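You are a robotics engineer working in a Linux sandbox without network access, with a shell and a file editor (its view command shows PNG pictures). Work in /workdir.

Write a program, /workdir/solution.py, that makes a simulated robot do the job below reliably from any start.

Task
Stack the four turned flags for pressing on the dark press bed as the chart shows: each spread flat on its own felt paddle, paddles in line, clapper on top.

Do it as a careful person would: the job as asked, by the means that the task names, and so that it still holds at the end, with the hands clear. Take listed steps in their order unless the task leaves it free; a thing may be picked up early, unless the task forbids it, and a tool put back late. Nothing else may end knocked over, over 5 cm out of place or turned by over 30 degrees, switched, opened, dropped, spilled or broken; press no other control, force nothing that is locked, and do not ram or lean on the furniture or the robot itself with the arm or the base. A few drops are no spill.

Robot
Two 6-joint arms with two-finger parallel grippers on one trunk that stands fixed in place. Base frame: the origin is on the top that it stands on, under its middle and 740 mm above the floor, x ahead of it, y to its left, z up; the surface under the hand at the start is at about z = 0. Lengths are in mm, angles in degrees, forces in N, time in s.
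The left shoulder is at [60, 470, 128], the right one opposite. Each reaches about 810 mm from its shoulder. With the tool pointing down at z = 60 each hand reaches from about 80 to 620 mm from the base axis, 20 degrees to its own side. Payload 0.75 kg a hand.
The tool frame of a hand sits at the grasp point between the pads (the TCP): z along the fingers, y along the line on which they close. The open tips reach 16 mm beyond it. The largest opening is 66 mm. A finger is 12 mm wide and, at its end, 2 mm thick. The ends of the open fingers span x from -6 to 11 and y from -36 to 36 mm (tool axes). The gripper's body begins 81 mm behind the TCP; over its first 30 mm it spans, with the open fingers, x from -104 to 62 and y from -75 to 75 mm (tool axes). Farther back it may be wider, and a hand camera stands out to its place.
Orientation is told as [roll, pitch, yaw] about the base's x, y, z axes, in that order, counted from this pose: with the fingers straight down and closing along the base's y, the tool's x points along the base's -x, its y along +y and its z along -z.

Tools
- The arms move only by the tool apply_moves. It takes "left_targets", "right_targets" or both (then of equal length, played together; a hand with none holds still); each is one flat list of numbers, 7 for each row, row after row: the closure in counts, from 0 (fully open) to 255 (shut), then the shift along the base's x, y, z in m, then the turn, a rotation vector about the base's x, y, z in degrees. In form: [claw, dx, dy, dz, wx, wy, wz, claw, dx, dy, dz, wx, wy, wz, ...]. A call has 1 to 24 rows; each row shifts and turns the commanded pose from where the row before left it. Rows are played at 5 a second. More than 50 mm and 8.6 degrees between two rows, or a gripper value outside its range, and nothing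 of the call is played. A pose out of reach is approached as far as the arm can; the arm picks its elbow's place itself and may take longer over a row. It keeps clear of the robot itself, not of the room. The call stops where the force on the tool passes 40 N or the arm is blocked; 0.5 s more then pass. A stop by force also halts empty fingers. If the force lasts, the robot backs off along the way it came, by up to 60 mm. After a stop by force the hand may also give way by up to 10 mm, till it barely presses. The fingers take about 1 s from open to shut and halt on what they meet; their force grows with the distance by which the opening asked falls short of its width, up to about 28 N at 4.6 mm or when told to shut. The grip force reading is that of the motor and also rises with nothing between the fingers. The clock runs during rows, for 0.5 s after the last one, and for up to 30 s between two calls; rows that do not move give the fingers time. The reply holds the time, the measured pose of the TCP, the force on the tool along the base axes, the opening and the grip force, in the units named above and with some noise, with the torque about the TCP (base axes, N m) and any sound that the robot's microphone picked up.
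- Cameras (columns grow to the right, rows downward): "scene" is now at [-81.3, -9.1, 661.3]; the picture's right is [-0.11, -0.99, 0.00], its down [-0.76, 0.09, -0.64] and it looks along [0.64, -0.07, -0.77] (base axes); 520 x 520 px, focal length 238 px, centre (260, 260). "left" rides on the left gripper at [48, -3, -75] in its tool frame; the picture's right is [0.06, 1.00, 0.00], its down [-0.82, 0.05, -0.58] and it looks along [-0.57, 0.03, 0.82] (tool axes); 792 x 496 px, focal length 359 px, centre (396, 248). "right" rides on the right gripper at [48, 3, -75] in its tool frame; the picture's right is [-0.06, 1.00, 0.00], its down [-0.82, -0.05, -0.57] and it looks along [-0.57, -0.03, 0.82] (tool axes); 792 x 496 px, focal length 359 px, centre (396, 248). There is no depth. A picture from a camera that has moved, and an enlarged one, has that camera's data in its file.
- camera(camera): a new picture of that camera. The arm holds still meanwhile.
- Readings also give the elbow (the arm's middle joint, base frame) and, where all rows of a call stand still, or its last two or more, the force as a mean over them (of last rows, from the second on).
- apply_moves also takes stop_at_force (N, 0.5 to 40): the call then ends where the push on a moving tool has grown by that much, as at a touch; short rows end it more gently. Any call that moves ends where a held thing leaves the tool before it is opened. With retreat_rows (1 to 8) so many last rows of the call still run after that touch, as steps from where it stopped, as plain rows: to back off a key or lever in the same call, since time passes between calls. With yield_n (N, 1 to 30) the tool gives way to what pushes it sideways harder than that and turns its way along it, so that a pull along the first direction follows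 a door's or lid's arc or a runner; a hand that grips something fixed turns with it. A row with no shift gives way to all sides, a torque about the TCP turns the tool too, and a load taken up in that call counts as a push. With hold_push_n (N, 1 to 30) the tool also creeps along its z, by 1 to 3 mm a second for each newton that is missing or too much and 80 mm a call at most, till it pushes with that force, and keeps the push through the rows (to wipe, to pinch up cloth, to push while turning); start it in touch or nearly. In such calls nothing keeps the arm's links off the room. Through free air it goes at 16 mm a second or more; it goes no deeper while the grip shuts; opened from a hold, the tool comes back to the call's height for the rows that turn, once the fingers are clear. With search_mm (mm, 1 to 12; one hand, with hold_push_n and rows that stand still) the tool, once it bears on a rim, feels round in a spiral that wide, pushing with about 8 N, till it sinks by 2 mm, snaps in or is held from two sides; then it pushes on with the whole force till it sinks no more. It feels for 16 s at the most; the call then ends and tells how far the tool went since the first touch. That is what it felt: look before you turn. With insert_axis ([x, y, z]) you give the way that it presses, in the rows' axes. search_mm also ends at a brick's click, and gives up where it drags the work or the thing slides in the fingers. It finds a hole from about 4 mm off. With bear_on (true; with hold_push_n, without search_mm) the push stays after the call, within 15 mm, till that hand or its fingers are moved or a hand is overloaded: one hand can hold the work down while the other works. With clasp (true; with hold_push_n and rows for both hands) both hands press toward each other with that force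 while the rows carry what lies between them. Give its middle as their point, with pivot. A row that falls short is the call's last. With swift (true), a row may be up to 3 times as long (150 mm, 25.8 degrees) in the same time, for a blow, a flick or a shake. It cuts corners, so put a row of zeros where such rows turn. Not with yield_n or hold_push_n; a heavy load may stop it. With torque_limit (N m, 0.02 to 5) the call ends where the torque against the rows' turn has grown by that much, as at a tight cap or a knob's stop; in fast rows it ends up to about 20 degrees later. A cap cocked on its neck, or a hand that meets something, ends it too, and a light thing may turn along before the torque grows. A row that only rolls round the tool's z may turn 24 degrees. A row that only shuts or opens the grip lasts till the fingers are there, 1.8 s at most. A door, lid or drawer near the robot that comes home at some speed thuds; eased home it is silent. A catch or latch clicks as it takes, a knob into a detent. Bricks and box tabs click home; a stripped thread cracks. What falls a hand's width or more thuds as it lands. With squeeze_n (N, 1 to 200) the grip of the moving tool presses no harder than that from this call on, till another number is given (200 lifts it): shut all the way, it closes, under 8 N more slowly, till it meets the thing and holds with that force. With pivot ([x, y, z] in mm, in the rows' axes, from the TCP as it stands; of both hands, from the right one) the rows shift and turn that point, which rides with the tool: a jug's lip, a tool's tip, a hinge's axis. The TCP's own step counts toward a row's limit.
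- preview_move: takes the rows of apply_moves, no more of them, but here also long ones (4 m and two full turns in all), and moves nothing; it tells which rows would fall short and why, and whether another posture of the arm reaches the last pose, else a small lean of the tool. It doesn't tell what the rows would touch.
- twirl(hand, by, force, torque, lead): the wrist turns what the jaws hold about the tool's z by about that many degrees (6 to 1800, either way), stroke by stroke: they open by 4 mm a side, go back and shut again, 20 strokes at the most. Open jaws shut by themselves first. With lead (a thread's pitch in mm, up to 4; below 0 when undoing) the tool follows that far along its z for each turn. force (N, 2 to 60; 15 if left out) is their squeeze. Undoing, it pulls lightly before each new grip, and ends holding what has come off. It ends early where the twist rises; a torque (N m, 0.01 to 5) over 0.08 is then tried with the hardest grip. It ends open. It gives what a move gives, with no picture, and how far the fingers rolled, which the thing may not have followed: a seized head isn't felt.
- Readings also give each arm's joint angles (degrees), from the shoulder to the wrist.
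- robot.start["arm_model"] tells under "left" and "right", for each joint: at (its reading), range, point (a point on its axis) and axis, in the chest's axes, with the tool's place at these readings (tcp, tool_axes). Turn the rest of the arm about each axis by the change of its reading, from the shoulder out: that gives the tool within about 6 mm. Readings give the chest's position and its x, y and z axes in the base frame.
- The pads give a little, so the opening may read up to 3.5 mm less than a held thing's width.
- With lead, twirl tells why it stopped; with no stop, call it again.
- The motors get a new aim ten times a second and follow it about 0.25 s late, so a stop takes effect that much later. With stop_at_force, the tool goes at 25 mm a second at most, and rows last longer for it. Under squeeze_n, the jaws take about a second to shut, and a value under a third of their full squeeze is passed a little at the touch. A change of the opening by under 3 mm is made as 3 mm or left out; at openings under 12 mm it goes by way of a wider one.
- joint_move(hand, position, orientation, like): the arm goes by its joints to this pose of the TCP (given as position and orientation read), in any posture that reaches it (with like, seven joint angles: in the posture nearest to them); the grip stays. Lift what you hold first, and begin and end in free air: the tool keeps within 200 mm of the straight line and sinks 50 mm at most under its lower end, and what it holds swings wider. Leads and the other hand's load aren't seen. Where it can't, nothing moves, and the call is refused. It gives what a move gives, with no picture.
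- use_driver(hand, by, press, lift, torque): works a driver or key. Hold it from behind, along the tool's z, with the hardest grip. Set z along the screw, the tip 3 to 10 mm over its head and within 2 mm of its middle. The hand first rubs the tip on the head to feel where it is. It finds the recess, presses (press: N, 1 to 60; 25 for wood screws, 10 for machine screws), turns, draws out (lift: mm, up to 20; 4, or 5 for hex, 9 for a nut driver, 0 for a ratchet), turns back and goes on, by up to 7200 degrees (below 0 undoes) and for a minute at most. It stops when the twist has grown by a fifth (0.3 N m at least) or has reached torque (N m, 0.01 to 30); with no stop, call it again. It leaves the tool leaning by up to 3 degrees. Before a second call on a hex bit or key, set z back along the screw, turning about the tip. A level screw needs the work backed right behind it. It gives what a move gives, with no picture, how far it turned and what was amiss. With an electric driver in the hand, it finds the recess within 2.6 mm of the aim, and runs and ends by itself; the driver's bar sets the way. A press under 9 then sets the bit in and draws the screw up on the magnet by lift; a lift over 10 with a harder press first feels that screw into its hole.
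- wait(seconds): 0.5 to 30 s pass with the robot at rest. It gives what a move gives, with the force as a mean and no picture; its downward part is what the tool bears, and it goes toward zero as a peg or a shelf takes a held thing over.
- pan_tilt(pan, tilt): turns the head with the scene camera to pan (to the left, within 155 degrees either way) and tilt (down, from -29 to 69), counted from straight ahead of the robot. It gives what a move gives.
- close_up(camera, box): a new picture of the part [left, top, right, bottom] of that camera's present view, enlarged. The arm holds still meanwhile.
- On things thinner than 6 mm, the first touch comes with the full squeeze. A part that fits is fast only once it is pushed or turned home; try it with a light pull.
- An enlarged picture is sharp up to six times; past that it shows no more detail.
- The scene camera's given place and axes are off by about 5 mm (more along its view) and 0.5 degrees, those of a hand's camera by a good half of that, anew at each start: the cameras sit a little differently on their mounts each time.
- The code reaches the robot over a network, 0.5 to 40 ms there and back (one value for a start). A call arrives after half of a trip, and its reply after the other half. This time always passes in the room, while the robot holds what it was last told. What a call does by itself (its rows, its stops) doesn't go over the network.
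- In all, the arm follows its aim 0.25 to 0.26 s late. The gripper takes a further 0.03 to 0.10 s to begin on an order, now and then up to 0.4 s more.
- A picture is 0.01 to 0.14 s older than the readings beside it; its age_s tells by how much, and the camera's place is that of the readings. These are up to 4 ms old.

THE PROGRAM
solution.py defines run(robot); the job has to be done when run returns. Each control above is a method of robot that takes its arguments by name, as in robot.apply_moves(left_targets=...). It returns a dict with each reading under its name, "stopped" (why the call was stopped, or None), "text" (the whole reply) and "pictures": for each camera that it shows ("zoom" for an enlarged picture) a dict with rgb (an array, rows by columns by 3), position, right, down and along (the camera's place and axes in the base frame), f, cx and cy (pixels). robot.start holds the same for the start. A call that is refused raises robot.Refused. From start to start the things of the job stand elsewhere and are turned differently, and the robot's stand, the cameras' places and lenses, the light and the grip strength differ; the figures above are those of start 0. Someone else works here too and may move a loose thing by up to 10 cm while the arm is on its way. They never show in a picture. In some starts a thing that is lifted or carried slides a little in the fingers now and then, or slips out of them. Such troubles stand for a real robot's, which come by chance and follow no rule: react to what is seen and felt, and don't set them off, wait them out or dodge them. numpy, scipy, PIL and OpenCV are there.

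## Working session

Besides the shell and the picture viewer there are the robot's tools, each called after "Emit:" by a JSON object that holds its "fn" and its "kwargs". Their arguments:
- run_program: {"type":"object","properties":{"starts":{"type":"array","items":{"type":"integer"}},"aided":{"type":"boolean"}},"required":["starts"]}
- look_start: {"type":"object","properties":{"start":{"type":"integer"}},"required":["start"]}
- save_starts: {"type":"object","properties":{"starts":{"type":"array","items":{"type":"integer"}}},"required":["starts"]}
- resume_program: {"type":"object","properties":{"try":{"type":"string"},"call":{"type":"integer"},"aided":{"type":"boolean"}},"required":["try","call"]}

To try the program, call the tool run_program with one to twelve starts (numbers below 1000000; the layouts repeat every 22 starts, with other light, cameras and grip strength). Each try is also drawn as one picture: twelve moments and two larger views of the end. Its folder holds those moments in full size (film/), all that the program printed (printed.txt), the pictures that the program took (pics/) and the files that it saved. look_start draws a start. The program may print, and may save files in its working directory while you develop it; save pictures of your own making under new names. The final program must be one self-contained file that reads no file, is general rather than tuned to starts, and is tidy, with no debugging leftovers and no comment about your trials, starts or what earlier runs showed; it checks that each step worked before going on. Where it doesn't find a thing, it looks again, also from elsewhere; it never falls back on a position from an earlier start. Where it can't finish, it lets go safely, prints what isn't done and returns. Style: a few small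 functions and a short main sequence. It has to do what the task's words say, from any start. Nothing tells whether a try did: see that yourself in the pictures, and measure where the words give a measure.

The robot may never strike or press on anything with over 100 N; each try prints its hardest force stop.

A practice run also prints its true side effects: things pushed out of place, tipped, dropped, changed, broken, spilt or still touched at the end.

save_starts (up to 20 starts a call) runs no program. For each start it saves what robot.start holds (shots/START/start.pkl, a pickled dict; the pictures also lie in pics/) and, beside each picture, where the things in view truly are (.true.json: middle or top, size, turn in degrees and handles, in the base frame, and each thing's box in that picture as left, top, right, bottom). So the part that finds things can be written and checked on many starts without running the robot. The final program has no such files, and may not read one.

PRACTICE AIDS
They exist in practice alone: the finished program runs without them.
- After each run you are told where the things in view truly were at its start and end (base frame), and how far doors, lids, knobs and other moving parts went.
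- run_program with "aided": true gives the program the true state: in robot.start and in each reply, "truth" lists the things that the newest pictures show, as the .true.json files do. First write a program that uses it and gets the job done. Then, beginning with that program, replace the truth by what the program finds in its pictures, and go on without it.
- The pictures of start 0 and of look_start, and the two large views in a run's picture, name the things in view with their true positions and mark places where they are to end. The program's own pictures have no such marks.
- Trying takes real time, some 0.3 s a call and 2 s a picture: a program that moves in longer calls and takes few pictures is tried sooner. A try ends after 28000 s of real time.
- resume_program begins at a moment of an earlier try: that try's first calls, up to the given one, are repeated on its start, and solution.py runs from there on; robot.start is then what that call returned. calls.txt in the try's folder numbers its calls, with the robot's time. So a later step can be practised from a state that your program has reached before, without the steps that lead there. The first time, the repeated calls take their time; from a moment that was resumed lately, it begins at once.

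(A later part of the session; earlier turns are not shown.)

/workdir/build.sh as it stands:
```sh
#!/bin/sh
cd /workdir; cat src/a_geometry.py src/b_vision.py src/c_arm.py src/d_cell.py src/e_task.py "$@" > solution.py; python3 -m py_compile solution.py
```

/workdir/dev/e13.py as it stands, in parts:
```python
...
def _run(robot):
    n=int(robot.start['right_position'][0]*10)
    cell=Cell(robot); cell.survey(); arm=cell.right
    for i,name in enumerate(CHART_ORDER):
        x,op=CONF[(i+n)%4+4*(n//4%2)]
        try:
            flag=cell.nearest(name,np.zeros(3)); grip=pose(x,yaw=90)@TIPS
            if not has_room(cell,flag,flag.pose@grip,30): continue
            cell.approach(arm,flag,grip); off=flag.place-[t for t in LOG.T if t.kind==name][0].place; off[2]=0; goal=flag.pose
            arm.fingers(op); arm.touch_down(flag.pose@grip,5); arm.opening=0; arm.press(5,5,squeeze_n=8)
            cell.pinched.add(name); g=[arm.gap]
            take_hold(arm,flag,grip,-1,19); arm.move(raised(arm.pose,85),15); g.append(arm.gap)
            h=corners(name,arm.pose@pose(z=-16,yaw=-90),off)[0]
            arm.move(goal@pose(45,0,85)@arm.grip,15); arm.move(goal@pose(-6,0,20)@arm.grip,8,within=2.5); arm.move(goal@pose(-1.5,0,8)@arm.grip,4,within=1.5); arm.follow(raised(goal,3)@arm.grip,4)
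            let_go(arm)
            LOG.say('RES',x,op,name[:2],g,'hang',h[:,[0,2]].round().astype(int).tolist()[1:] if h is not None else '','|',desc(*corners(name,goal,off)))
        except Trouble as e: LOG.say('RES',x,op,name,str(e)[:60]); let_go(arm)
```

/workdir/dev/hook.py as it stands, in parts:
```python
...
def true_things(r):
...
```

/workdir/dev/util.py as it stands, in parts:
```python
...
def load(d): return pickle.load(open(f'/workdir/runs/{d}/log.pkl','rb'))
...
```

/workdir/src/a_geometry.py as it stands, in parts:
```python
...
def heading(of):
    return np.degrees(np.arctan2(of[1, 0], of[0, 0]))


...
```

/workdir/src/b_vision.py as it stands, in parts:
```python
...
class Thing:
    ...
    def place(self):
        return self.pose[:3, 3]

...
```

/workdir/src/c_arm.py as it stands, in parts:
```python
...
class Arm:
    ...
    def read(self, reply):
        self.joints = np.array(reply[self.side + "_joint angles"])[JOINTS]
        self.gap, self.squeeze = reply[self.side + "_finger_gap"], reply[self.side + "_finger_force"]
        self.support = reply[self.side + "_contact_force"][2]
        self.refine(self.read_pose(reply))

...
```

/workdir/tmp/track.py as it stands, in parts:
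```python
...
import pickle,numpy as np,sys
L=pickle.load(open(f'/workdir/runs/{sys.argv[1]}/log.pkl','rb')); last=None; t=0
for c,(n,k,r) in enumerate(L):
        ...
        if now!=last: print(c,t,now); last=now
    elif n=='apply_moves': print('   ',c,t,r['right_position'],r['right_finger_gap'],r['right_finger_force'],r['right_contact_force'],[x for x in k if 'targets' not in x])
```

```bash
cd /workdir && cat src/e_task.py; cat dev/hook.py
```

```text
# ---------------------------------------------------------------- choosing how to take things

HOLDS = {"paddle": (-82, 3, 30), "clapper": (0, 36, 26)}   # the fingertips' x and z on it, its width there
PINCH = 30                                                 # the opening that gathers a fold of a flag
PINCHES = [pose(10, yaw=turn) @ TIPS for turn in (90, -90)]
COMFORT = (5, 5, 26, 5, 5, 4)                              # how far plans stay from the joints' limits
POSTS = ((60, 470, 82), (60, -470, 82), (0, 10, 60))       # the robot's own columns: x, y, radius
GUARD = np.array([(62 * np.cos(angle), 100 * np.sin(angle), 40) for angle in np.radians(range(0, 360, 15))]
                 + [(50 * np.cos(angle), 50 * np.sin(angle), 0) for angle in np.radians(range(0, 360, 30))])
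MOST_PUSH = 42                                             # the bed has to stay within 50 of its place


def in_room(cell, hand, points):
    """Whether the hand with these points of it stays off the wall, the chart and the robot's own columns."""
    points = apply(hand, points)
    x, y, z = apply(inv(cell.board.pose), points).T
    return y.max() < 530 and (x - z / 5).max() < 185 and all(
        norm(part[:, :2] - post[:2], axis=1).min() > post[2] - spare
        for post in POSTS for part, spare in ((apply(hand, GUARD), 0), (points, 22)))


def hand_points(gap):
    parts = moving_parts(gap)
    blends = [share * parts[:, None] + (1 - share) * parts[:, :, None] for share in (0.2, 0.4)]
    return np.vstack([np.reshape(blends, (-1, 3)), BODY])


def has_room(cell, thing, hand, gap):
    """Whether the hand, at work on a thing, touches nothing else."""
    points = apply(hand, hand_points(gap))
    return in_room(cell, hand, hand_points(gap)) and (points[:, 2] > ground(cell.besides(thing), points, margin=4)[0] - 3).all()


def fits(cell, thing, where, margin):
    """Whether the thing, put there, would keep a margin to the others."""
    there = Thing(thing.kind, where, thing.shape)
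    neighbours = [other for other in cell.besides(thing)[1:] if other.shape.boxes or other.place[2] > 6]
    return all(np.min(one.distance(other.rim), initial=99) > margin
               for neighbour in neighbours for one, other in ((there, neighbour), (neighbour, there)))


def carrying(cell, thing, start, goal):
    """A thing's poses over start and goal, high enough to pass over what lies between."""
    height = max(cell.height_along(start, goal, 100, thing), start[2, 3]) + (20 if thing.kind in HOLDS else 65)
    return [raised(where, height - where[2, 3]) for where in (start, goal)]


def effort(cell, arm, thing, start, grip, goal):
    """How awkward it is for an arm to take a thing by this grip from start to goal; inf if it can't."""
    gap = HOLDS[thing.kind][2] + 24 if thing.kind in HOLDS else PINCH
    hands = [where @ grip for where in (start, goal, *carrying(cell, thing, start, goal))]
    joints = [arm.joints_for(hand, COMFORT) for hand in hands + [hand @ pose(z=HOVER) for hand in hands[:2]]]
    if any(one is None for one in joints) or not all(has_room(cell, thing, hand, gap) for hand in hands[:2]):
        return np.inf
    if max(arm.elbow(one)[1] for one in joints) > ELBOW_ROOM - 6:
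        return np.inf
    if any(norm(between(hand, failed) * (1, 1, 0.2, 3, 3, 1)) < 20 for hand in hands for failed in arm.no_go):
        return np.inf
    path = arm.line(joints[2], hands[3], pivot=inv(grip)[:3, 3])
    points = np.vstack([BODY, apply(inv(grip), thing.shape.rim)])
    if path is None or not all(in_room(cell, arm.pose_at(one), points) for one in path):
        return np.inf
    return len(path) + tilt(grip) - grip[0, 0]


def grips(thing, lean):
    """The hand's poses on a thing in which it can take it, leaning by so much."""
    if thing.kind in PRINTS:
        return PINCHES
    x, z, _ = HOLDS[thing.kind]
    tips = pose(x - lean / 5 * (thing.kind == "paddle"), 0, z + lean / 15)
    return [tips @ pose(yaw=turn, pitch=pitch) @ TIPS for turn, pitch in product((0, 180), {lean, -lean})]


def best_way(cell, arm, thing, start, goals):
    """The easiest grip and goal for an arm, or None."""
    for lean in (0, 12, 24, 35) if thing.kind in HOLDS else [0]:
        ways = list(product(grips(thing, lean), goals))
        efforts = [effort(cell, arm, thing, start, *way) for way in ways]
        if min(efforts) < np.inf:
            return ways[np.argmin(efforts)]
    return None


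def plan_move(cell, thing, goals):
    """Arm, grip and goal: straight onto the stack, or else to a free place that the right arm reaches."""
    if way := best_way(cell, cell.right, thing, thing.pose, goals):
        return cell.right, *way
    arms = [arm for arm in (cell.left, cell.right) if best_way(cell, arm, thing, thing.pose, [thing.pose])]
    spots = product(range(200, 400, 20), range(-100, 101, 20), (0, 90, -90, 180)) if arms and thing.kind in HOLDS else []
    for x, y, yaw in sorted(spots, key=lambda spot: np.hypot(spot[0] - 60, 470 + abs(spot[1])) + abs(spot[2]) / 3):
        spot = pose(x, y, 12, yaw) @ pose(-HOLDS[thing.kind][0])
        if cell.board.distance(spot[:3, 3])[0] < -50 and fits(cell, thing, spot, 15):
            for arm in arms:
                way = best_way(cell, arm, thing, thing.pose, [spot])
                if way and best_way(cell, cell.right, thing, spot, goals):
                    return arm, *way
    return None


def lies_free(cell, thing, where):
    """Whether the thing, slid there, would be well supported and apart from the others."""
    rim = apply(where, thing.shape.rim)
    if thing.kind in HOLDS:
        return cell.board.distance(where[:3, 3])[0] < -25 and fits(cell, thing, where, 4)
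    apart = all(norm(rim[:, None] - other.rim, axis=2).min() > 8 for other in cell.loose if other is not thing)
    return apart and np.ptp(ground(cell.things, rim, margin=12)[0]) < 1 and has_room(cell, thing, where @ PINCHES[0], PINCH + 20)


def plan_slide(cell, thing):
    """Arm, touch and goal to slide a thing that can't be taken where it lies to the nearest place where it can."""
    if thing.kind in PRINTS:
        points = thing.shape.rim[::3] * 0.7
        points = points[np.argsort(-cell.bed.distance(apply(thing.pose, points))[0])[:3]]
    else:
        points = [(x, 0, 10.7 if thing.kind == "paddle" else 56) for x in (0, 30, -30)]
        points = [point for point in points if cell.board.distance(apply(thing.pose, point))[0] < -20]
    touches = [pose(*point, turn) @ TIPS for point in points for turn in range(0, 360, 30)]
    for distance, angle in product(range(10, 111, 10), range(0, 360, 15)):
        enough, goal = (pose(*apply(pose(yaw=angle), (way, 0, 0))) @ thing.pose for way in (distance, distance + 12))
        for arm in (cell.right, cell.left) if lies_free(cell, thing, goal) else ():
            if all(best_way(cell, arm, thing, where, [where]) for where in (enough, goal)):
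                efforts = [effort(cell, arm, thing, thing.pose, touch, goal) for touch in touches]
                if np.isfinite(efforts).any():
                    return arm, touches[np.isfinite(efforts).argmax()], goal
    raise Trouble(f"no hand can get at the {thing.kind}")


# ---------------------------------------------------------------- handling

def take_hold(arm, thing, grip, least_gap, most_gap):
    if not least_gap < arm.gap < most_gap:
        raise Trouble(f"the fingers didn't get hold of the {thing.kind}")
    held = inv(thing.pose) @ arm.pose
    if thing.kind in HOLDS:    # the pads have drawn it in line
        held = frame(held[:3, 3] * (1, 0, 1), grip[:3, :3])
    arm.load, arm.origin, arm.grip, arm.first_grip = thing, thing.pose, held, held


def check_load(cell, arm):
    if not arm.holding:
        raise Trouble(f"the {arm.load.kind} has slipped out of the fingers")
    cell.look(arm)


def carry(cell, arm, goal):
    """Lift the load and take it over a goal."""
    start, end = carrying(cell, arm.load, arm.pose @ inv(arm.grip), goal)
    arm.move(start @ arm.grip, 15)
    check_load(cell, arm)
    arm.move(end @ arm.grip, 20, pivot=inv(arm.grip)[:3, 3])


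def lift_off(arm):
    arm.move(arm.pose @ pose(z=60), 15)
    arm.fingers(WIDEST)


def let_go(arm):
    """Open the fingers just enough, and lift them off."""
    arm.fingers(HOLDS[arm.load.kind][2] + 20 if arm.load and arm.load.kind in HOLDS else max(PINCH, arm.opening))
    arm.load = None
    lift_off(arm)


def set_down(cell, arm, goal):
    """Carry the load to a goal, given as a function, and leave it there. A flag lands tip first."""
    thing = arm.load
    carry(cell, arm, goal() @ pose(-30 * (thing.kind in PRINTS)))
    check_load(cell, arm)
    if thing.kind in PRINTS:
        arm.move(goal() @ pose(6, z=20) @ arm.grip, 8, within=2.5)
        arm.move(goal() @ pose(1.5, z=8) @ arm.grip, 4, within=1.5)
        arm.follow(raised(goal(), 3) @ arm.grip, 4)
    else:
        arm.move(raised(goal(), 14) @ arm.grip, 8, within=1.5)
        check_load(cell, arm)
        arm.touch_down(raised(goal(), -2) @ arm.grip, 2)
    thing.pose = goal()
    let_go(arm)
    cell.locate(arm, thing)


def move_rigid(cell, arm, thing, grip, goal):
    """Pick up a paddle or the clapper and set it down at a goal."""
    width = HOLDS[thing.kind][2]
    if cell.approach(arm, thing, grip):
        arm.fingers(width + 24)
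        arm.move(thing.pose @ grip, 10, within=2)
        arm.fingers(0)
        take_hold(arm, thing, grip, width - 5, width + 5)
        set_down(cell, arm, goal)


def move_flag(cell, arm, flag, grip, goal):
    """Pinch up a fold of a flag and lay the flag down at a goal."""
    if cell.approach(arm, flag, grip):
        arm.fingers(PINCH)
        arm.touch_down(flag.pose @ grip, 5)
        cell.pinched.add(flag.kind)
        arm.opening, flag.shape = 0, CREASED[flag.kind]
        arm.press(5, 5, squeeze_n=8)
        take_hold(arm, flag, grip, 0.8, 10)
        set_down(cell, arm, goal)


def slide(cell, arm, thing, touch, goal):
    """Slide a thing to a goal under the fingertips."""
    opening, force = (0, 3) if thing.kind in PRINTS else (44, 5)
    if cell.approach(arm, thing, touch):
        arm.fingers(opening)
        arm.touch_down(thing.pose @ touch, force)
        arm.follow(goal @ inv(thing.pose) @ arm.pose, 6, hold_push_n=force)
        thing.pose = goal
        lift_off(arm)
        cell.locate(arm, thing)


def pat_down(cell, arm, paddle):
    """Press on a paddle that the crease of the flag below still holds up."""
    touch = min((pose(15, 0, 10.7, turn) @ TIPS for turn in range(0, 360, 90)),
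                key=lambda one: effort(cell, arm, paddle, paddle.pose, one, paddle.pose))
    if cell.approach(arm, paddle, touch):
        arm.fingers(PINCH)
        arm.touch_down(paddle.pose @ touch, 6)
        arm.press(6, 10)
        lift_off(arm)
        cell.locate(arm, paddle)


def shift_bed(cell):
    """Push the bed a little farther onto the board if it might tip, or if it lies over flags."""
    arm, bed = cell.right, cell.bed
    free = [flag for flag in cell.loose if flag.kind in PRINTS and has_room(cell, flag, flag.pose @ PINCHES[0], PINCH)]
    if len(free) == 4 and cell.board.distance(bed.place)[0] < -30:
        return
    inward = cell.board.place - bed.place
    turn = max(range(0, 360, 90), key=lambda yaw: (bed.pose @ pose(yaw=yaw))[:3, 0] @ inward)
    push = 0
    while push + cell.bed_pushed < MOST_PUSH and fits(cell, bed, bed.pose @ pose(yaw=turn) @ pose(push + 2), 2):
        push += 2
    if push < 10:
        return
    if not cell.approach(arm, bed, pose(yaw=turn) @ pose(-120, z=8) @ TIPS):
        raise Trouble("the bed is not where it seemed to be")
    start = bed.pose
    lean = pose(pitch=-22) @ TIPS    # fingertips first: the fingers' backs would wedge the bed down
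    side = pose(*bed.place[:2], 20, heading(bed.pose) + turn) @ pose(-100)
    arm.move(side @ pose(-20, z=20) @ lean, 10, pivot=(0, 0, -16))
    arm.move(side @ pose(-15) @ lean, 10, within=2)
    cell.bed_pushed += push
    arm.move(side @ pose(push, z=4) @ lean, 6)
    arm.move(side @ pose(push - 30, z=14) @ lean, 10)
    let_go(arm)
    cell.survey()
    if norm(bed.place - start[:3, 3]) < push / 2:
        cell.bed_pushed -= push / 2
        raise Trouble("the bed didn't give way")


# ---------------------------------------------------------------- the job

TRIES = 14
LAYERS = [kind for flag in CHART_ORDER for kind in ("paddle", flag)] + ["clapper"]


def seat(cell, kind, turn=0):
    """Where the next layer belongs: flags in the middle of the felt, the rest in line with what is below."""
    offset = pose(9, z=24) if cell.top is cell.bed else pose(13, z=10.7) if kind in PRINTS else pose(z=13)
    return cell.top.pose @ offset @ pose(yaw=turn)


def seats(cell, kind):
    return [seat(cell, kind, turn) for turn in ((0, 180) if kind == "clapper" else (0,))]


def misfit(cell, thing):
    """How far a thing is from its seat along and about each axis, in shares of what is allowed."""
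    shift, turn = ((14, 8), 20) if thing.kind in PRINTS else ((12, 12), 6) if cell.top is cell.bed else ((6, 5), 4)
    errors = [abs(between(np.eye(4), inv(where) @ thing.pose)) for where in seats(cell, thing.kind)]
    return min(errors, key=norm) / (*shift, 3, 2.5, 2.5, turn)


def bring(cell, thing):
    """Take one step that gets a thing nearer to its seat."""
    goals, off = seats(cell, thing.kind), misfit(cell, thing)
    if thing.kind == "paddle" and cell.stack and off[[0, 1, 5]].max() < min(off[2:5].max(), 2.5) and off.max() < 3.5:
        return pat_down(cell, cell.right, thing)
    if not (plan := plan_move(cell, thing, goals)):
        arm, touch, goal = plan_slide(cell, thing)
        return slide(cell, arm, thing, touch, goal)
    arm, grip, goal = plan
    below = cell.top if any(goal is one for one in goals) else cell.board
    offset = inv(below.pose) @ goal
    (move_flag if thing.kind in PRINTS else move_rigid)(cell, arm, thing, grip, lambda: below.pose @ offset)


def inspect(cell, thing):
    """Look from close by at a thing on the stack."""
    cell.travel(cell.right, seat(cell, thing.kind) @ pose(-70, z=110))
    cell.right.fingers(WIDEST)
    cell.locate(cell.right, thing)


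def add_layer(cell, kind):
    """Bring the next thing onto the stack, until a look shows that it sits there."""
    thing = cell.nearest(kind, seat(cell, kind)[:3, 3])
    if misfit(cell, thing).max() < 3:
        inspect(cell, thing)
    for attempt in range(8):
        if misfit(cell, thing).max() < max(1, attempt / 4):
            cell.loose.remove(thing)
            cell.stack.append(thing)
            return
        bring(cell, thing)
    raise Trouble(f"the {kind} doesn't come to sit on the stack")


def make_safe(cell, arm):
    """Put back what the hand still holds, and lift the hand clear."""
    origin = arm.origin
    try:
        if arm.load and arm.holding:
            set_down(cell, arm, lambda: origin)
    except Trouble as trouble:
        print("While putting back:", trouble)
        if arm.load and arm.holding:
            load = arm.pose @ inv(arm.grip)
            arm.touch_down(raised(arm.pose, cell.height_along(load, load, 30, arm.load) - load[2, 3]), 2)
    if arm.pose[2, 3] < 220:
        let_go(arm)


def run(robot):
    cell = Cell(robot)
    for tries_left in reversed(range(TRIES)):
        try:
            for arm in (cell.left, cell.right):
                make_safe(cell, arm)
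            cell.survey()
            if len(cell.stack) == len(LAYERS) or not tries_left:
                break
            if not cell.stack:
                shift_bed(cell)
            for kind in LAYERS[len(cell.stack):]:
                add_layer(cell, kind)
        except (Trouble, robot.Refused) as trouble:
            print("Looking again:", trouble)
    missing = LAYERS[len(cell.stack):]
    print("Not stacked: " + ", ".join(missing) if missing else "The stack is complete.")


import pickle
np.set_printoptions(precision=1,suppress=True,linewidth=200)
SYM=dict(bed=90,clapper=180,board=180)
def true_things(r):
    T=[]
    for t in r.get('truth',[]):
        c=np.array(t['centre'],float); nm=t['name']
        if 'paddle' in nm: o=Thing('paddle',pose(c[0],c[1],c[2]-7,t['yaw']+90)@pose(18))
        elif 'bed' in nm: o=Thing('bed',pose(c[0],c[1],c[2]-12,t['yaw']))
        elif 'board' in nm: o=Thing('board',pose(c[0],c[1],0,t['yaw']+90))
        elif 'clapper' in nm: o=Thing('clapper',pose(c[0],c[1],c[2]-28,t['yaw']+90))
        elif 'flag' in nm:
            C=np.array(t['own_corners'][:3]); m=C.mean(0); d=m-C[2]; o=Thing(nm.split()[1],pose(m[0],m[1],m[2]-1,np.degrees(np.arctan2(d[1],d[0]))))
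        else: continue
        o.raw=t; T.append(o)
    return T
class Log:
    def __init__(s,robot): s.r=robot; s.start=robot.start; s.Refused=robot.Refused; s.log=[('start',{},robot.start)]; s.last=robot.start; s.f=open('dev.txt','w'); s.T=true_things(robot.start); s.looks=[]
    def __getattr__(s,n):
        def f(**k):
            r=getattr(s.r,n)(**k); s.log.append((n,k,r)); s.last=r if 'time_s' in r else s.last
            if r.get('pictures'): s.T=true_things(r)
            if r.get('stopped') or r.get('sound'): s.say('!!',r.get('stopped'),r.get('sound'))
            return r
        return f
    def say(s,*a): print(len(s.log)-1,'t%.0f'%s.last['time_s'],*a,file=s.f,flush=True)
    def save(s): pickle.dump(s.log,open('log.pkl','wb')); pickle.dump(s.looks,open('looks.pkl','wb'))
def brief(p): return '(%.0f %.0f %.0f|%.0f t%.1f)'%(*p[:3,3],heading(p),tilt(p))
def versus(rb,t):
    O=[o for o in rb.T if o.kind==t.kind]
    if not O: return ''
    o=min(O,key=lambda o:norm(o.place-t.place)); e=t.place-o.place
    return 'err[%.0f %.0f %.0f|%.0f] T%s %s'%(*e,wrapped(heading(t.pose)-heading(o.pose),SYM.get(t.kind,360)),o.raw.get('tilt',''),o.raw.get('lies_open',''))
def wrap(owner,name,after=None,before=None):
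    old=owner[name] if isinstance(owner,dict) else getattr(owner,name)
    def new(*a,**k):
        c=before(*a,**k) if before else None
        try: r=old(*a,**k)
        except Trouble as e: LOG.say('  xx',name,e); raise
        if after: after(c,r,*a,**k)
        return r
    owner.__setitem__(name,new) if isinstance(owner,dict) else setattr(owner,name,new)
def keep(c,arm,view,target):
    LOG.looks.append(dict(call=len(LOG.log)-1,side=arm.side,carrier=view.carrier,mount=view.mount,gap=arm.gap,target=c.things.index(target) if target in c.things else None,things=[(t.kind,t.pose,t.matched,t.shown) for t in c.things]))
def looked(p,v,c,arm,target=None):
    target=target or arm.load; keep(c,arm,v,target); O=c.besides(target)
    LOG.say('  look',arm.side[0],between(p,arm.pose),'%d/%d'%(sum(t.matched for t in O),sum(t.shown for t in O)),*([target.kind,'%d/%d'%(target.matched,target.shown),brief(target.pose),versus(LOG,target)] if target else []))
wrap(Cell,'look',looked,lambda c,arm,target=None:arm.pose)
wrap(Cell,'survey',lambda p,r,c:LOG.say('survey stack',len(c.stack),*[t.kind[:3]+brief(t.pose) for t in c.things]))
wrap(Arm,'move',lambda n,r,a,h,*x,**k:LOG.say('    move',a.side[0],brief(h),'n%d'%(len(LOG.log)-n),between(a.pose,h),'F',np.array(LOG.last[a.side+'_contact_force']).round()),lambda *a,**k:len(LOG.log))
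wrap(Arm,'press',lambda n,r,a,*x,**k:LOG.say('    press',brief(a.pose),'gap',a.gap,'F',LOG.last[a.side+'_contact_force']))
wrap(Arm,'follow',lambda n,r,a,h,st,*x,**k:LOG.say('      step',brief(h),between(a.pose,h)[:3],'Fz',a.support) if st==4 else 0)
G=globals()
for nm in ('move_rigid','move_flag','slide'):
    wrap(G,nm,None,lambda c,arm,t,g,goal,nm=nm:LOG.say(nm,arm.side,t.kind,brief(t.pose),'grip',brief(g),'to',brief(goal() if callable(goal) else goal)))
wrap(G,'take_hold',lambda p,r,arm,*a:LOG.say('  hold gap',arm.gap))
wrap(G,'check_load',lambda p,r,c,arm:LOG.say('  grip change',between(p,arm.grip),'gap',arm.gap),lambda c,arm:arm.grip)
wrap(G,'add_layer',lambda p,r,c,kind:LOG.say('DONE',kind,len(c.stack)))
wrap(G,'pat_down',None,lambda c,a,t:LOG.say('pat_down'))
wrap(G,'inspect',None,lambda c,t:LOG.say('inspect',t.kind))
wrap(G,'shift_bed',lambda p,r,c:LOG.say('shift_bed',c.bed_pushed,brief(c.bed.pose)) if c.bed_pushed else 0)
wrap(G,'misfit',lambda p,r,c,t:LOG.say('  seated',r.max()<1,between(np.eye(4),inv(seat(c,t.kind))@t.pose)) if norm(t.place-c.top.place)<80 else 0)
def flagtruth(name):
    O=[t for t in LOG.T if t.kind==name]; P=[t for t in LOG.T if t.kind=='paddle']
    if not O or not P: return '?'
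    o=O[0]; P=min(P,key=lambda t:norm(t.place-o.place+(0,0,13)))
    return '%s %s'%(apply(inv(P.pose),o.raw['own_corners'][:3]).round().astype(int).tolist(),o.raw['lies_open'])
wrap(Cell,'locate',lambda p,r,c,arm,t:LOG.say('  RES',t.kind,flagtruth(t.kind),'%d/%d'%(t.matched,t.shown)) if t.kind in PRINTS and t.place[2]>30 else 0)
TRIES=6
_run=run
def run(robot):
    global LOG
    LOG=Log(robot)
    try: _run(LOG)
    except BaseException:
        import traceback; LOG.say(traceback.format_exc()); print('CRASH')
    finally:
        LOG.camera(camera='scene'); P=sorted([t for t in LOG.T if t.kind in('paddle','clapper')],key=lambda t:t.place[2])
        LOG.say('END',*['%s%s'%(t.kind[0],between(np.eye(4),inv(P[0].pose)@t.pose)[[0,1,2,5]].round().astype(int)) for t in P[1:]],*[n+flagtruth(n) for n in CHART_ORDER]); LOG.save()
```

```bash
cd /workdir && ls runs | tail -40 && cat tmp/common.py tmp/show.py tmp/sum.sh tmp/final.py tmp/ed.py && awk '$1>=195 && $1<=262' runs/035*start19/dev.txt | grep -v step | cut -c1-170
```

```text
023_start32
023_start33
023_start34
024_start2
024_start3
024_start5
024_start7
025_start2
026_start3
027_start3
028_start3
029_start3
030_start3
031_start2
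032_start0
032_start18
032_start2
032_start3
032_start4
032_start7
033_start25
033_start29
033_start3
033_start7
034_start0
034_start1
034_start18
034_start2
035_start1
035_start13
035_start14
035_start16
035_start19
035_start5
036_start14
036_start25
036_start29
036_start31
036_start34
036_start7
import sys,time,glob; sys.path.insert(0,'/workdir/dev')
from util import load,save
for f in ('a_geometry','b_vision','c_arm'): exec(open(f'/workdir/src/{f}.py').read())
np.set_printoptions(precision=1,suppress=True,linewidth=200)
def truth(L,upto=None):
    T={}
    for n,k,r in L[:upto]:
        for t in r.get('truth',[]):
            c=np.array(t['centre'],float); nm=t['name']
            if 'paddle' in nm: T[nm,round(c[1]/10)]=Thing('paddle',pose(c[0],c[1],c[2]-7,t['yaw']+90)@pose(18))
            elif 'bed' in nm: T[nm]=Thing('bed',pose(c[0],c[1],c[2]-12,t['yaw']))
            elif 'board' in nm: T[nm]=Thing('board',pose(c[0],c[1],0,t['yaw']+90))
            elif 'clapper' in nm: T[nm]=Thing('clapper',pose(c[0],c[1],c[2]-28,t['yaw']+90))
            elif 'flag' in nm:
                C=np.array(t['own_corners'][:3]); m=C.mean(0); d=m-C[2]; T[nm]=Thing(nm.split()[1],pose(m[0],m[1],0,np.degrees(np.arctan2(d[1],d[0]))))
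    return list(T.values())
def mosaic(L):
    Z=[r['pictures']['zoom'] for n,k,r in L if n=='close_up'][:3]
    return dict(Z[0],rgb=np.hstack([z['rgb'] for z in Z]))
def draw(view,rgb,things):
    im=rgb.copy()
    for t in things:
        for u,v in view.project(outline(view,t,things)[:,:3]): cv2.circle(im,(int(u*8),int(v*8)),9,(255,0,255) if t.confirmed else (255,0,0),-1,cv2.LINE_AA,3)
    return im
SYM=dict(bed=90,clapper=180,board=180)
def cmp(t,T):
    o=min([o for o in T if o.kind==t.kind],key=lambda o:norm(o.place-t.place)); return np.r_[t.place-o.place,wrapped(heading(t.pose)-heading(o.pose),SYM.get(t.kind,360)),tilt(t.pose)]
RUNS=['012_start0']+['013_start%d'%i for i in (1,4,9,12,14,16,19)]
exec(open('/workdir/src/d_cell.py').read()); exec(open('/workdir/src/e_task.py').read())
class Fake:
    def __init__(s,L): s.L=L; s.start=L[0][2]; s.z=[r for n,k,r in L if n=='close_up']
    def pan_tilt(s,**k): pass
    def camera(s,camera): return [r for n,k,r in s.L if n=='camera'][0] if camera=='scene' else s.pic
    def close_up(s,**k): return s.z.pop(0)
Cell.park=lambda s,a:None
# usage: show.py run cols scale call...
exec(open('/workdir/tmp/common.py').read())
import pickle
run_,cols,sc=sys.argv[1],int(sys.argv[2]),float(sys.argv[3]); L=load(run_); K={k['call']:k for k in pickle.load(open(f'/workdir/runs/{run_}/looks.pkl','rb'))}; ims=[]
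for c in sys.argv[4:]:
    raw=c.endswith('r'); c=int(c.strip('r')); P=list(L[c][2]['pictures'].values())[0]; im=P['rgb'].copy()
    if c in K and not raw:
        k=K[c]; v=View(P,k['carrier'],k['mount'])
        for f in moving_parts(k['gap']): v.mask(apply(k['carrier'],f))
        T=[Thing(a,b) for a,b,_,_ in k['things']]
        for t,(_,_,m,s) in zip(T,k['things']): t.matched,t.shown=m,s
        im=draw(v,im,T); cv2.drawContours(im,cv2.findContours(np.uint8(v.clear),cv2.RETR_LIST,cv2.CHAIN_APPROX_SIMPLE)[0],-1,(0,255,0),1)
    im=cv2.resize(im,(int(792*sc),int(496*sc)),interpolation=cv2.INTER_AREA); cv2.putText(im,str(c),(5,20),0,.7,(255,255,0),2); ims.append(im)
ims+=[ims[0]*0]*(-len(ims)%cols)
save('a.png',np.vstack([np.hstack(ims[i:i+cols]) for i in range(0,len(ims),cols)]))
#!/bin/bash
# brief account of runs
for d in /workdir/runs/$1*; do echo "== $(basename $d)"; grep -E "RES|xx|!!|Error|seated False|slide |pat_|shift" $d/dev.txt | grep -v "xx add_layer\|xx move_flag\|xx move_rigid" | uniq -f2 | cut -c1-${2:-120} | head -${3:-30}; grep DONE $d/dev.txt | tail -1; grep END $d/dev.txt; done
# final lie of each flag on its own paddle, from the last picture that lists it
import sys,glob,pickle
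exec(open('/workdir/src/a_geometry.py').read()); exec(open('/workdir/src/b_vision.py').read())
s=open('/workdir/dev/hook.py').read(); exec(s[:s.index('class Log')])
for d in sorted(sum([glob.glob(f'/workdir/runs/{p}*') for p in sys.argv[1:]],[])):
    L=pickle.load(open(d+'/log.pkl','rb')); out={}
    for i,(n,k,r) in enumerate(L):
        if not r.get('pictures'): continue
        T=true_things(r); P=[t for t in T if t.kind=='paddle']
        for o in T:
            if o.kind in CHART_ORDER and o.place[2]>35:
                below=[p for p in P if 5<o.place[2]-p.place[2]<24 and norm((p.place-o.place)[:2])<60]
                if below:
                    p=min(below,key=lambda p:abs(o.place[2]-p.place[2]-12)); C=apply(inv(p.pose),o.raw['own_corners'][:3])
                    out[o.kind]='%s@%d len %.0f w %.0f base %.0f tip %.0f y %.0f %.0f top %.0f o%.2f'%(o.kind[:2],i,norm((C[:2].mean(0)-C[2])[:2]),norm((C[0]-C[1])[:2]),C[:2,0].mean(),C[2,0],C[0,1],C[1,1],o.raw['top_z']-p.place[2],o.raw['lies_open'])
    print(d[-11:],len(L)); [print('   ',v) for v in out.values()]
def sub(p,*pairs):
    p='/workdir/src/'+p; s=open(p).read()
    for a,b in pairs:
        assert s.count(a)==1,(p,a,s.count(a))
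        s=s.replace(a,b)
    open(p,'w').write(s)
def cut(p,start,end,new):
    p='/workdir/src/'+p; s=open(p).read(); a=s.index(start); b=s.index(end,a) if end else len(s)
    open(p,'w').write(s[:a]+new+s[b:])
198 t256     press (198 0 30|-0 t2.0) gap 29.1 F [0.0, -0.2, 1.1]
200 t258     move l (196 0 90|-0 t1.9) n1 [-2.  -0.8  0.1 -1.   0.   0.2] F [ 0. -0. -5.]
202 t259   look l [ 0.8  0.4 -0.7 -0.1  0.1 -0. ] 332/371 paddle 155/174 (281 -0 12|-0 t0.4) err[1 1 -0|-0] T0 
202 t259 move_rigid right paddle (281 -0 12|-0 t0.0) grip (-82 0 19|0 t0.0) to (335 -203 62|33 t0.0)
203 t264     move l (340 450 290|0 t0.0) n1 [ 2.1 -0.3 -7.9  0.4  0.7  0.3] F [-7. -0. -6.]
204 t268     move r (199 -0 106|-0 t0.0) n1 [-0.5  0.6  1.1  0.  -0.6  0.5] F [ -2. -11.  -2.]
205 t268   look r [-1.9  2.1  0.4 -0.1 -0.2  0. ] 370/401 paddle 161/180 (281 -0 12|-0 t0.3) err[1 1 0|-0] T0 
206 t269     move r (199 0 56|-0 t0.0) n1 [ 0.5  0.1  0.1  0.1  0.1 -0.1] F [1. 1. 3.]
207 t269   look r [-0.   0.4  0.7 -0.  -0.   0.1] 235/253 paddle 148/167 (281 -0 12|-0 t0.7) err[1 1 0|-0] T0 
209 t272     move r (199 0 31|-0 t0.0) n1 [-0.6  0.6 -0.3  0.1  0.3 -0.2] F [0. 2. 8.]
210 t273   hold gap 29.1
211 t274     move r (200 0 101|-0 t0.3) n1 [ 0.5  0.8  8.7  0.9 -0.5  0.1] F [-0.  0. -6.]
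212 t274   look r [-0.5  0.8 -0.4  0.1  0.   0. ] 212/225 paddle 26/26 (282 -1 74|-0 t0.8) err[3 1 2|-0] T1 
212 t274   grip change [-0.8  0.1 -0.6  0.   0.6  0.1] gap 29.1
213 t277     move r (266 -248 100|33 t0.6) n1 [-0.5 -1.3 -5.3 -0.6 -0.1 -0. ] F [ 4.  7. -1.]
214 t277   look r [-1.4 -2.6 -0.9  0.  -0.   0.1] 242/263 paddle 26/26 (335 -203 87|33 t0.6) err[2 3 0|-1] T1 
214 t277   grip change [-0.  0. -0.  0. -0.  0.] gap 29.1
217 t280     move r (266 -248 94|33 t0.6) n3 [ 0.2  0.1  0.8  0.1 -0.2  0.1] F [2. 2. 1.]
218 t280   look r [-0.7 -1.1 -0.1  0.2 -0.1 -0. ] 230/248 paddle 26/26 (334 -204 75|33 t0.2) err[1 2 -0|0] T1 
218 t280   grip change [ 0. -0. -0. -0.  0. -0.] gap 29.1
219 t281     move r (266 -248 89|33 t0.6) n1 [ 0.2  0.5 -0.8 -0.2  0.   0.1] F [1. 2. 3.]
226 t287     press (265 -248 77|33 t0.6) gap 29.1 F [-1.3, -1.9, 3.6]
228 t289     move r (266 -248 137|33 t0.6) n1 [ 1.1 -1.3 -3.8 -0.3 -0.1 -0.4] F [ 0.  1. -5.]
230 t290   look r [-0.5 -0.9 -0.2 -0.  -0.   0.1] 385/444 paddle 141/175 (333 -200 62|31 t1.0) err[0 1 0|0] T1 
230 t290   seated True [ 0.4  3.8  0.   0.   0.  -1.8]
230 t290 DONE paddle 5
230 t290 move_flag right star (388 -344 0|0 t0.0) grip (10 0 16|90 t0.0) to (344 -193 73|31 t0.0)
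231 t293     move r (398 -344 120|90 t0.0) n1 [-0.8  0.4 -2.1  0.2  0.4  0. ] F [-5. -0.  0.]
232 t294     move r (398 -344 91|90 t0.0) n1 [-0.3  0.4 -0.8 -0.1  0.2 -0. ] F [1. 1. 4.]
233 t294   look r [ 1.6 -0.7  0.9 -0.4 -0.3 -0.2] 309/355 star 63/68 (388 -343 0|1 t0.0) err[0 1 0|1] T 1.0
234 t295     move r (398 -343 41|91 t0.0) n1 [-0.2 -0.9 -1.1  0.1 -0.4 -0.2] F [1. 2. 3.]
235 t295   look r [ 0.9 -2.1  0.6  0.   0.1 -0.1] 219/239 star 58/60 (388 -343 0|0 t0.0) err[-0 1 0|0] T 1.0
237 t298     move r (398 -343 27|90 t0.0) n1 [ 0.  -0.2  0.1 -0.1  0.1  0. ] F [1. 1. 4.]
241 t302     press (399 -343 20|90 t0.4) gap 30.1 F [-1.8, -1.1, 9.1]
242 t305     press (399 -343 20|90 t0.5) gap 7.4 F [-3.1, -0.9, 6.8]
242 t305   hold gap 7.4
243 t307     move r (399 -343 160|90 t0.5) n1 [ 1.1  0.1  2.5 -0.1 -0.3  0. ] F [-0.  1. -6.]
244 t307   look r [-0.6 -2.6  0.3  0.1  0.2  0.2] 219/242 star 58/60 (387 -345 138|0 t0.4) err[-9 4 18|-10] T 0.64
244 t307   grip change [0. 0. 0. 0. 0. 0.] gap 2.6
245 t310     move r (329 -204 160|123 t0.5) n1 [-1.   2.2 -0.6 -0.2  0.3  0.3] F [-5. -6. -3.]
246 t310   look r [ 2.  -3.  -2.5  0.4  0.5  0. ] 290/334 star 58/60 (321 -214 141|32 t0.3) err[-12 -3 19|-11] T 0.64
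246 t310   grip change [0. 0. 0. 0. 0. 0.] gap 2.6
247 t312     move r (358 -184 113|121 t0.5) n1 [ 1.  -0.4 -0.5  0.2 -0.2 -0.3] F [-6. -6. -0.]
248 t313     move r (354 -186 101|121 t0.5) n1 [-0.3  0.4  0.4  0.4  0.  -0.1] F [1. 0. 3.]
251 t317     move r (352 -187 155|121 t0.5) n1 [ 0.3 -0.7  3.6  0.1 -0.2 -0.2] F [ 1.  1. -4.]
253 t318   look r [ 1.4 -2.2  0.1 -0.   0.2 -0. ] 404/464 star 57/66 (348 -189 73|31 t0.0) err[-2 1 -4|1] T 1.0
253 t318   RES star [[46, -36, 18], [54, 36, 16], [-38, 2, 13]] 1.0 57/66
253 t318   seated True [6.6 1.1 0.  0.  0.  0.2]
253 t318 DONE star 6
253 t318 slide left paddle (246 477 12|-69 t0.0) grip (30 0 27|0 t0.0) to (262 449 12|-69 t0.0)
254 t324     move l (257 449 114|-69 t0.0) n1 [-0.2 -0.2 -4.7 -0.1  0.2 -0.1] F [ 6. -1.  2.]
255 t324   look l [-0.   3.1  0.6 -0.2 -0.6 -0.1] 330/357 paddle 96/96 (245 475 13|-69 t0.1) err[2 1 1|0] T0 
256 t325     move l (256 447 65|-69 t0.1) n1 [ 0.  -0.1 -2.2 -0.2 -0.  -0.1] F [-0.  1.  4.]
257 t325   look l [-0.2 -0.3  0.3 -0.   0.  -0. ] 233/260 paddle 67/67 (246 474 13|-69 t0.6) err[2 1 1|0] T0 
259 t328     move l (256 446 51|-69 t0.6) n1 [-0.4  0.8  0.2 -0.1 -0.2  0.1] F [-1. -0.  5.]
```

```bash
cd /workdir && python3 tmp/show.py 035_start19 2 0.7 218r 230r 253r 233r && cat > tmp/pp.py <<'E'
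import sys,pickle
exec(open('/workdir/src/a_geometry.py').read()); exec(open('/workdir/src/b_vision.py').read())
s=open('/workdir/dev/hook.py').read(); exec(s[:s.index('class Log')])
L=pickle.load(open(f'/workdir/runs/{sys.argv[1]}/log.pkl','rb'))
for i in range(int(sys.argv[2]),int(sys.argv[3])):
    n,k,r=L[i]
    if r.get('pictures'):
        print(i,[ '%s(%.0f %.0f %.1f|%.0f t%s)'%(t.kind[:3],*t.place,heading(t.pose),t.raw.get('tilt','')) for t in true_things(r) if t.place[2]>25 or t.kind=='bed'])
    else: print(i,n,{a:b for a,b in k.items() if 'targets' not in a},r.get('right_position'),r.get('right_contact_force'),r.get('right_finger_gap'),r.get('sound'))
E
python3 tmp/pp.py 035_start19 213 234 | cut -c1-260
```

```text
213 apply_moves {} [273.7, -254.2, 103.9] [4.3, 7.0, -1.1] 29.1 None
214 ['pad(336 -201 36.0|33 t0)', 'pad(335 -203 49.0|33 t0)', 'pad(333 -206 87.0|34 t1)', 'dee(350 -194 47.7|35 t)', 'hol(345 -198 61.3|36 t)', 'bed(327 -205 12.0|-146 t0)']
215 apply_moves {} [274.0, -254.6, 96.5] [0.7, -0.1, 3.6] 29.1 None
216 apply_moves {} [275.1, -252.7, 94.4] [-3.8, -6.3, -2.4] 29.1 None
217 apply_moves {} [273.8, -253.8, 92.7] [1.6, 1.7, 1.4] 29.1 None
218 ['pad(336 -201 36.0|33 t0)', 'pad(335 -203 49.0|33 t0)', 'pad(333 -206 75.0|33 t1)', 'dee(350 -194 47.7|35 t)', 'hol(348 -196 61.0|36 t)', 'bed(327 -205 12.0|-146 t0)']
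219 apply_moves {} [273.8, -253.8, 89.2] [0.9, 1.6, 3.2] 29.1 None
220 apply_moves {} [274.0, -253.4, 84.2] [-0.1, 0.8, 2.6] 29.1 None
221 apply_moves {} [273.5, -254.2, 82.0] [-0.2, 0.5, 3.8] 29.1 None
222 apply_moves {} [274.1, -253.1, 80.7] [0.0, -2.3, 4.9] 29.1 None
223 apply_moves {} [274.7, -252.4, 78.3] [-0.8, -2.6, 3.3] 30.1 None
224 apply_moves {} [273.6, -252.7, 77.2] [-0.2, -0.8, 3.8] 29.1 None
225 apply_moves {} [273.3, -252.7, 76.4] [-0.2, -0.2, 10.4] 29.1 None
226 apply_moves {'hold_push_n': 2, 'insert_axis': [0, 0, -1]} [273.2, -252.7, 76.2] [-1.3, -1.9, 3.6] 29.1 None
227 apply_moves {'squeeze_n': 200} [273.4, -253.1, 76.3] [-0.8, -3.2, 3.5] 49.9 None
228 apply_moves {} [273.4, -252.3, 140.0] [0.3, 0.9, -4.8] 50.1 None
229 apply_moves {'squeeze_n': 200} [273.3, -252.4, 140.6] [1.1, 0.7, -6.1] 65.9 None
230 ['pad(332 -201 36.0|33 t0)', 'pad(285 -190 49.0|62 t0)', 'pad(332 -201 62.0|31 t1)', 'dee(344 -196 47.7|34 t)', 'hol(317 -186 60.0|38 t)', 'bed(327 -205 12.0|-146 t0)']
231 apply_moves {} [403.5, -349.2, 121.6] [-4.6, -0.4, 0.4] 65.9 None
232 apply_moves {} [402.8, -348.9, 91.2] [0.6, 1.2, 3.5] 65.9 None
233 ['pad(332 -201 36.0|33 t0)', 'pad(285 -190 49.0|62 t0)', 'pad(332 -201 62.0|31 t1)', 'dee(344 -196 47.7|34 t)', 'hol(317 -186 60.0|38 t)', 'bed(327 -205 12.0|-146 t0)']
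```

View /workdir/tmp/a.png

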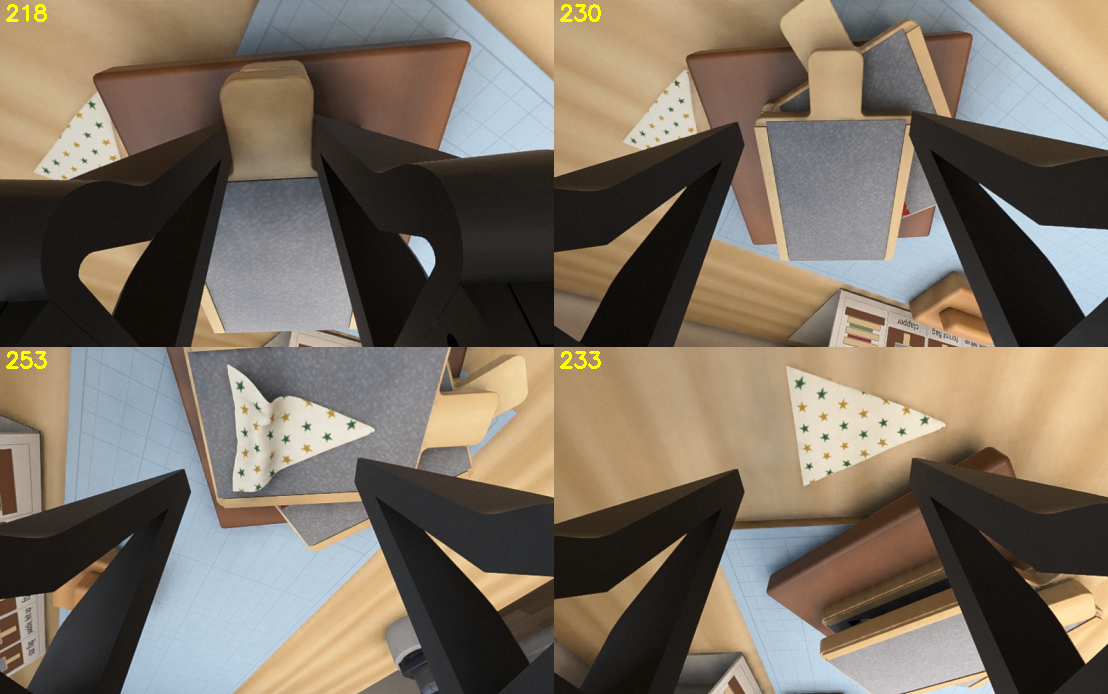

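```bash
cd /workdir && ./build.sh dev/hook.py
```

```text
(no output)
```

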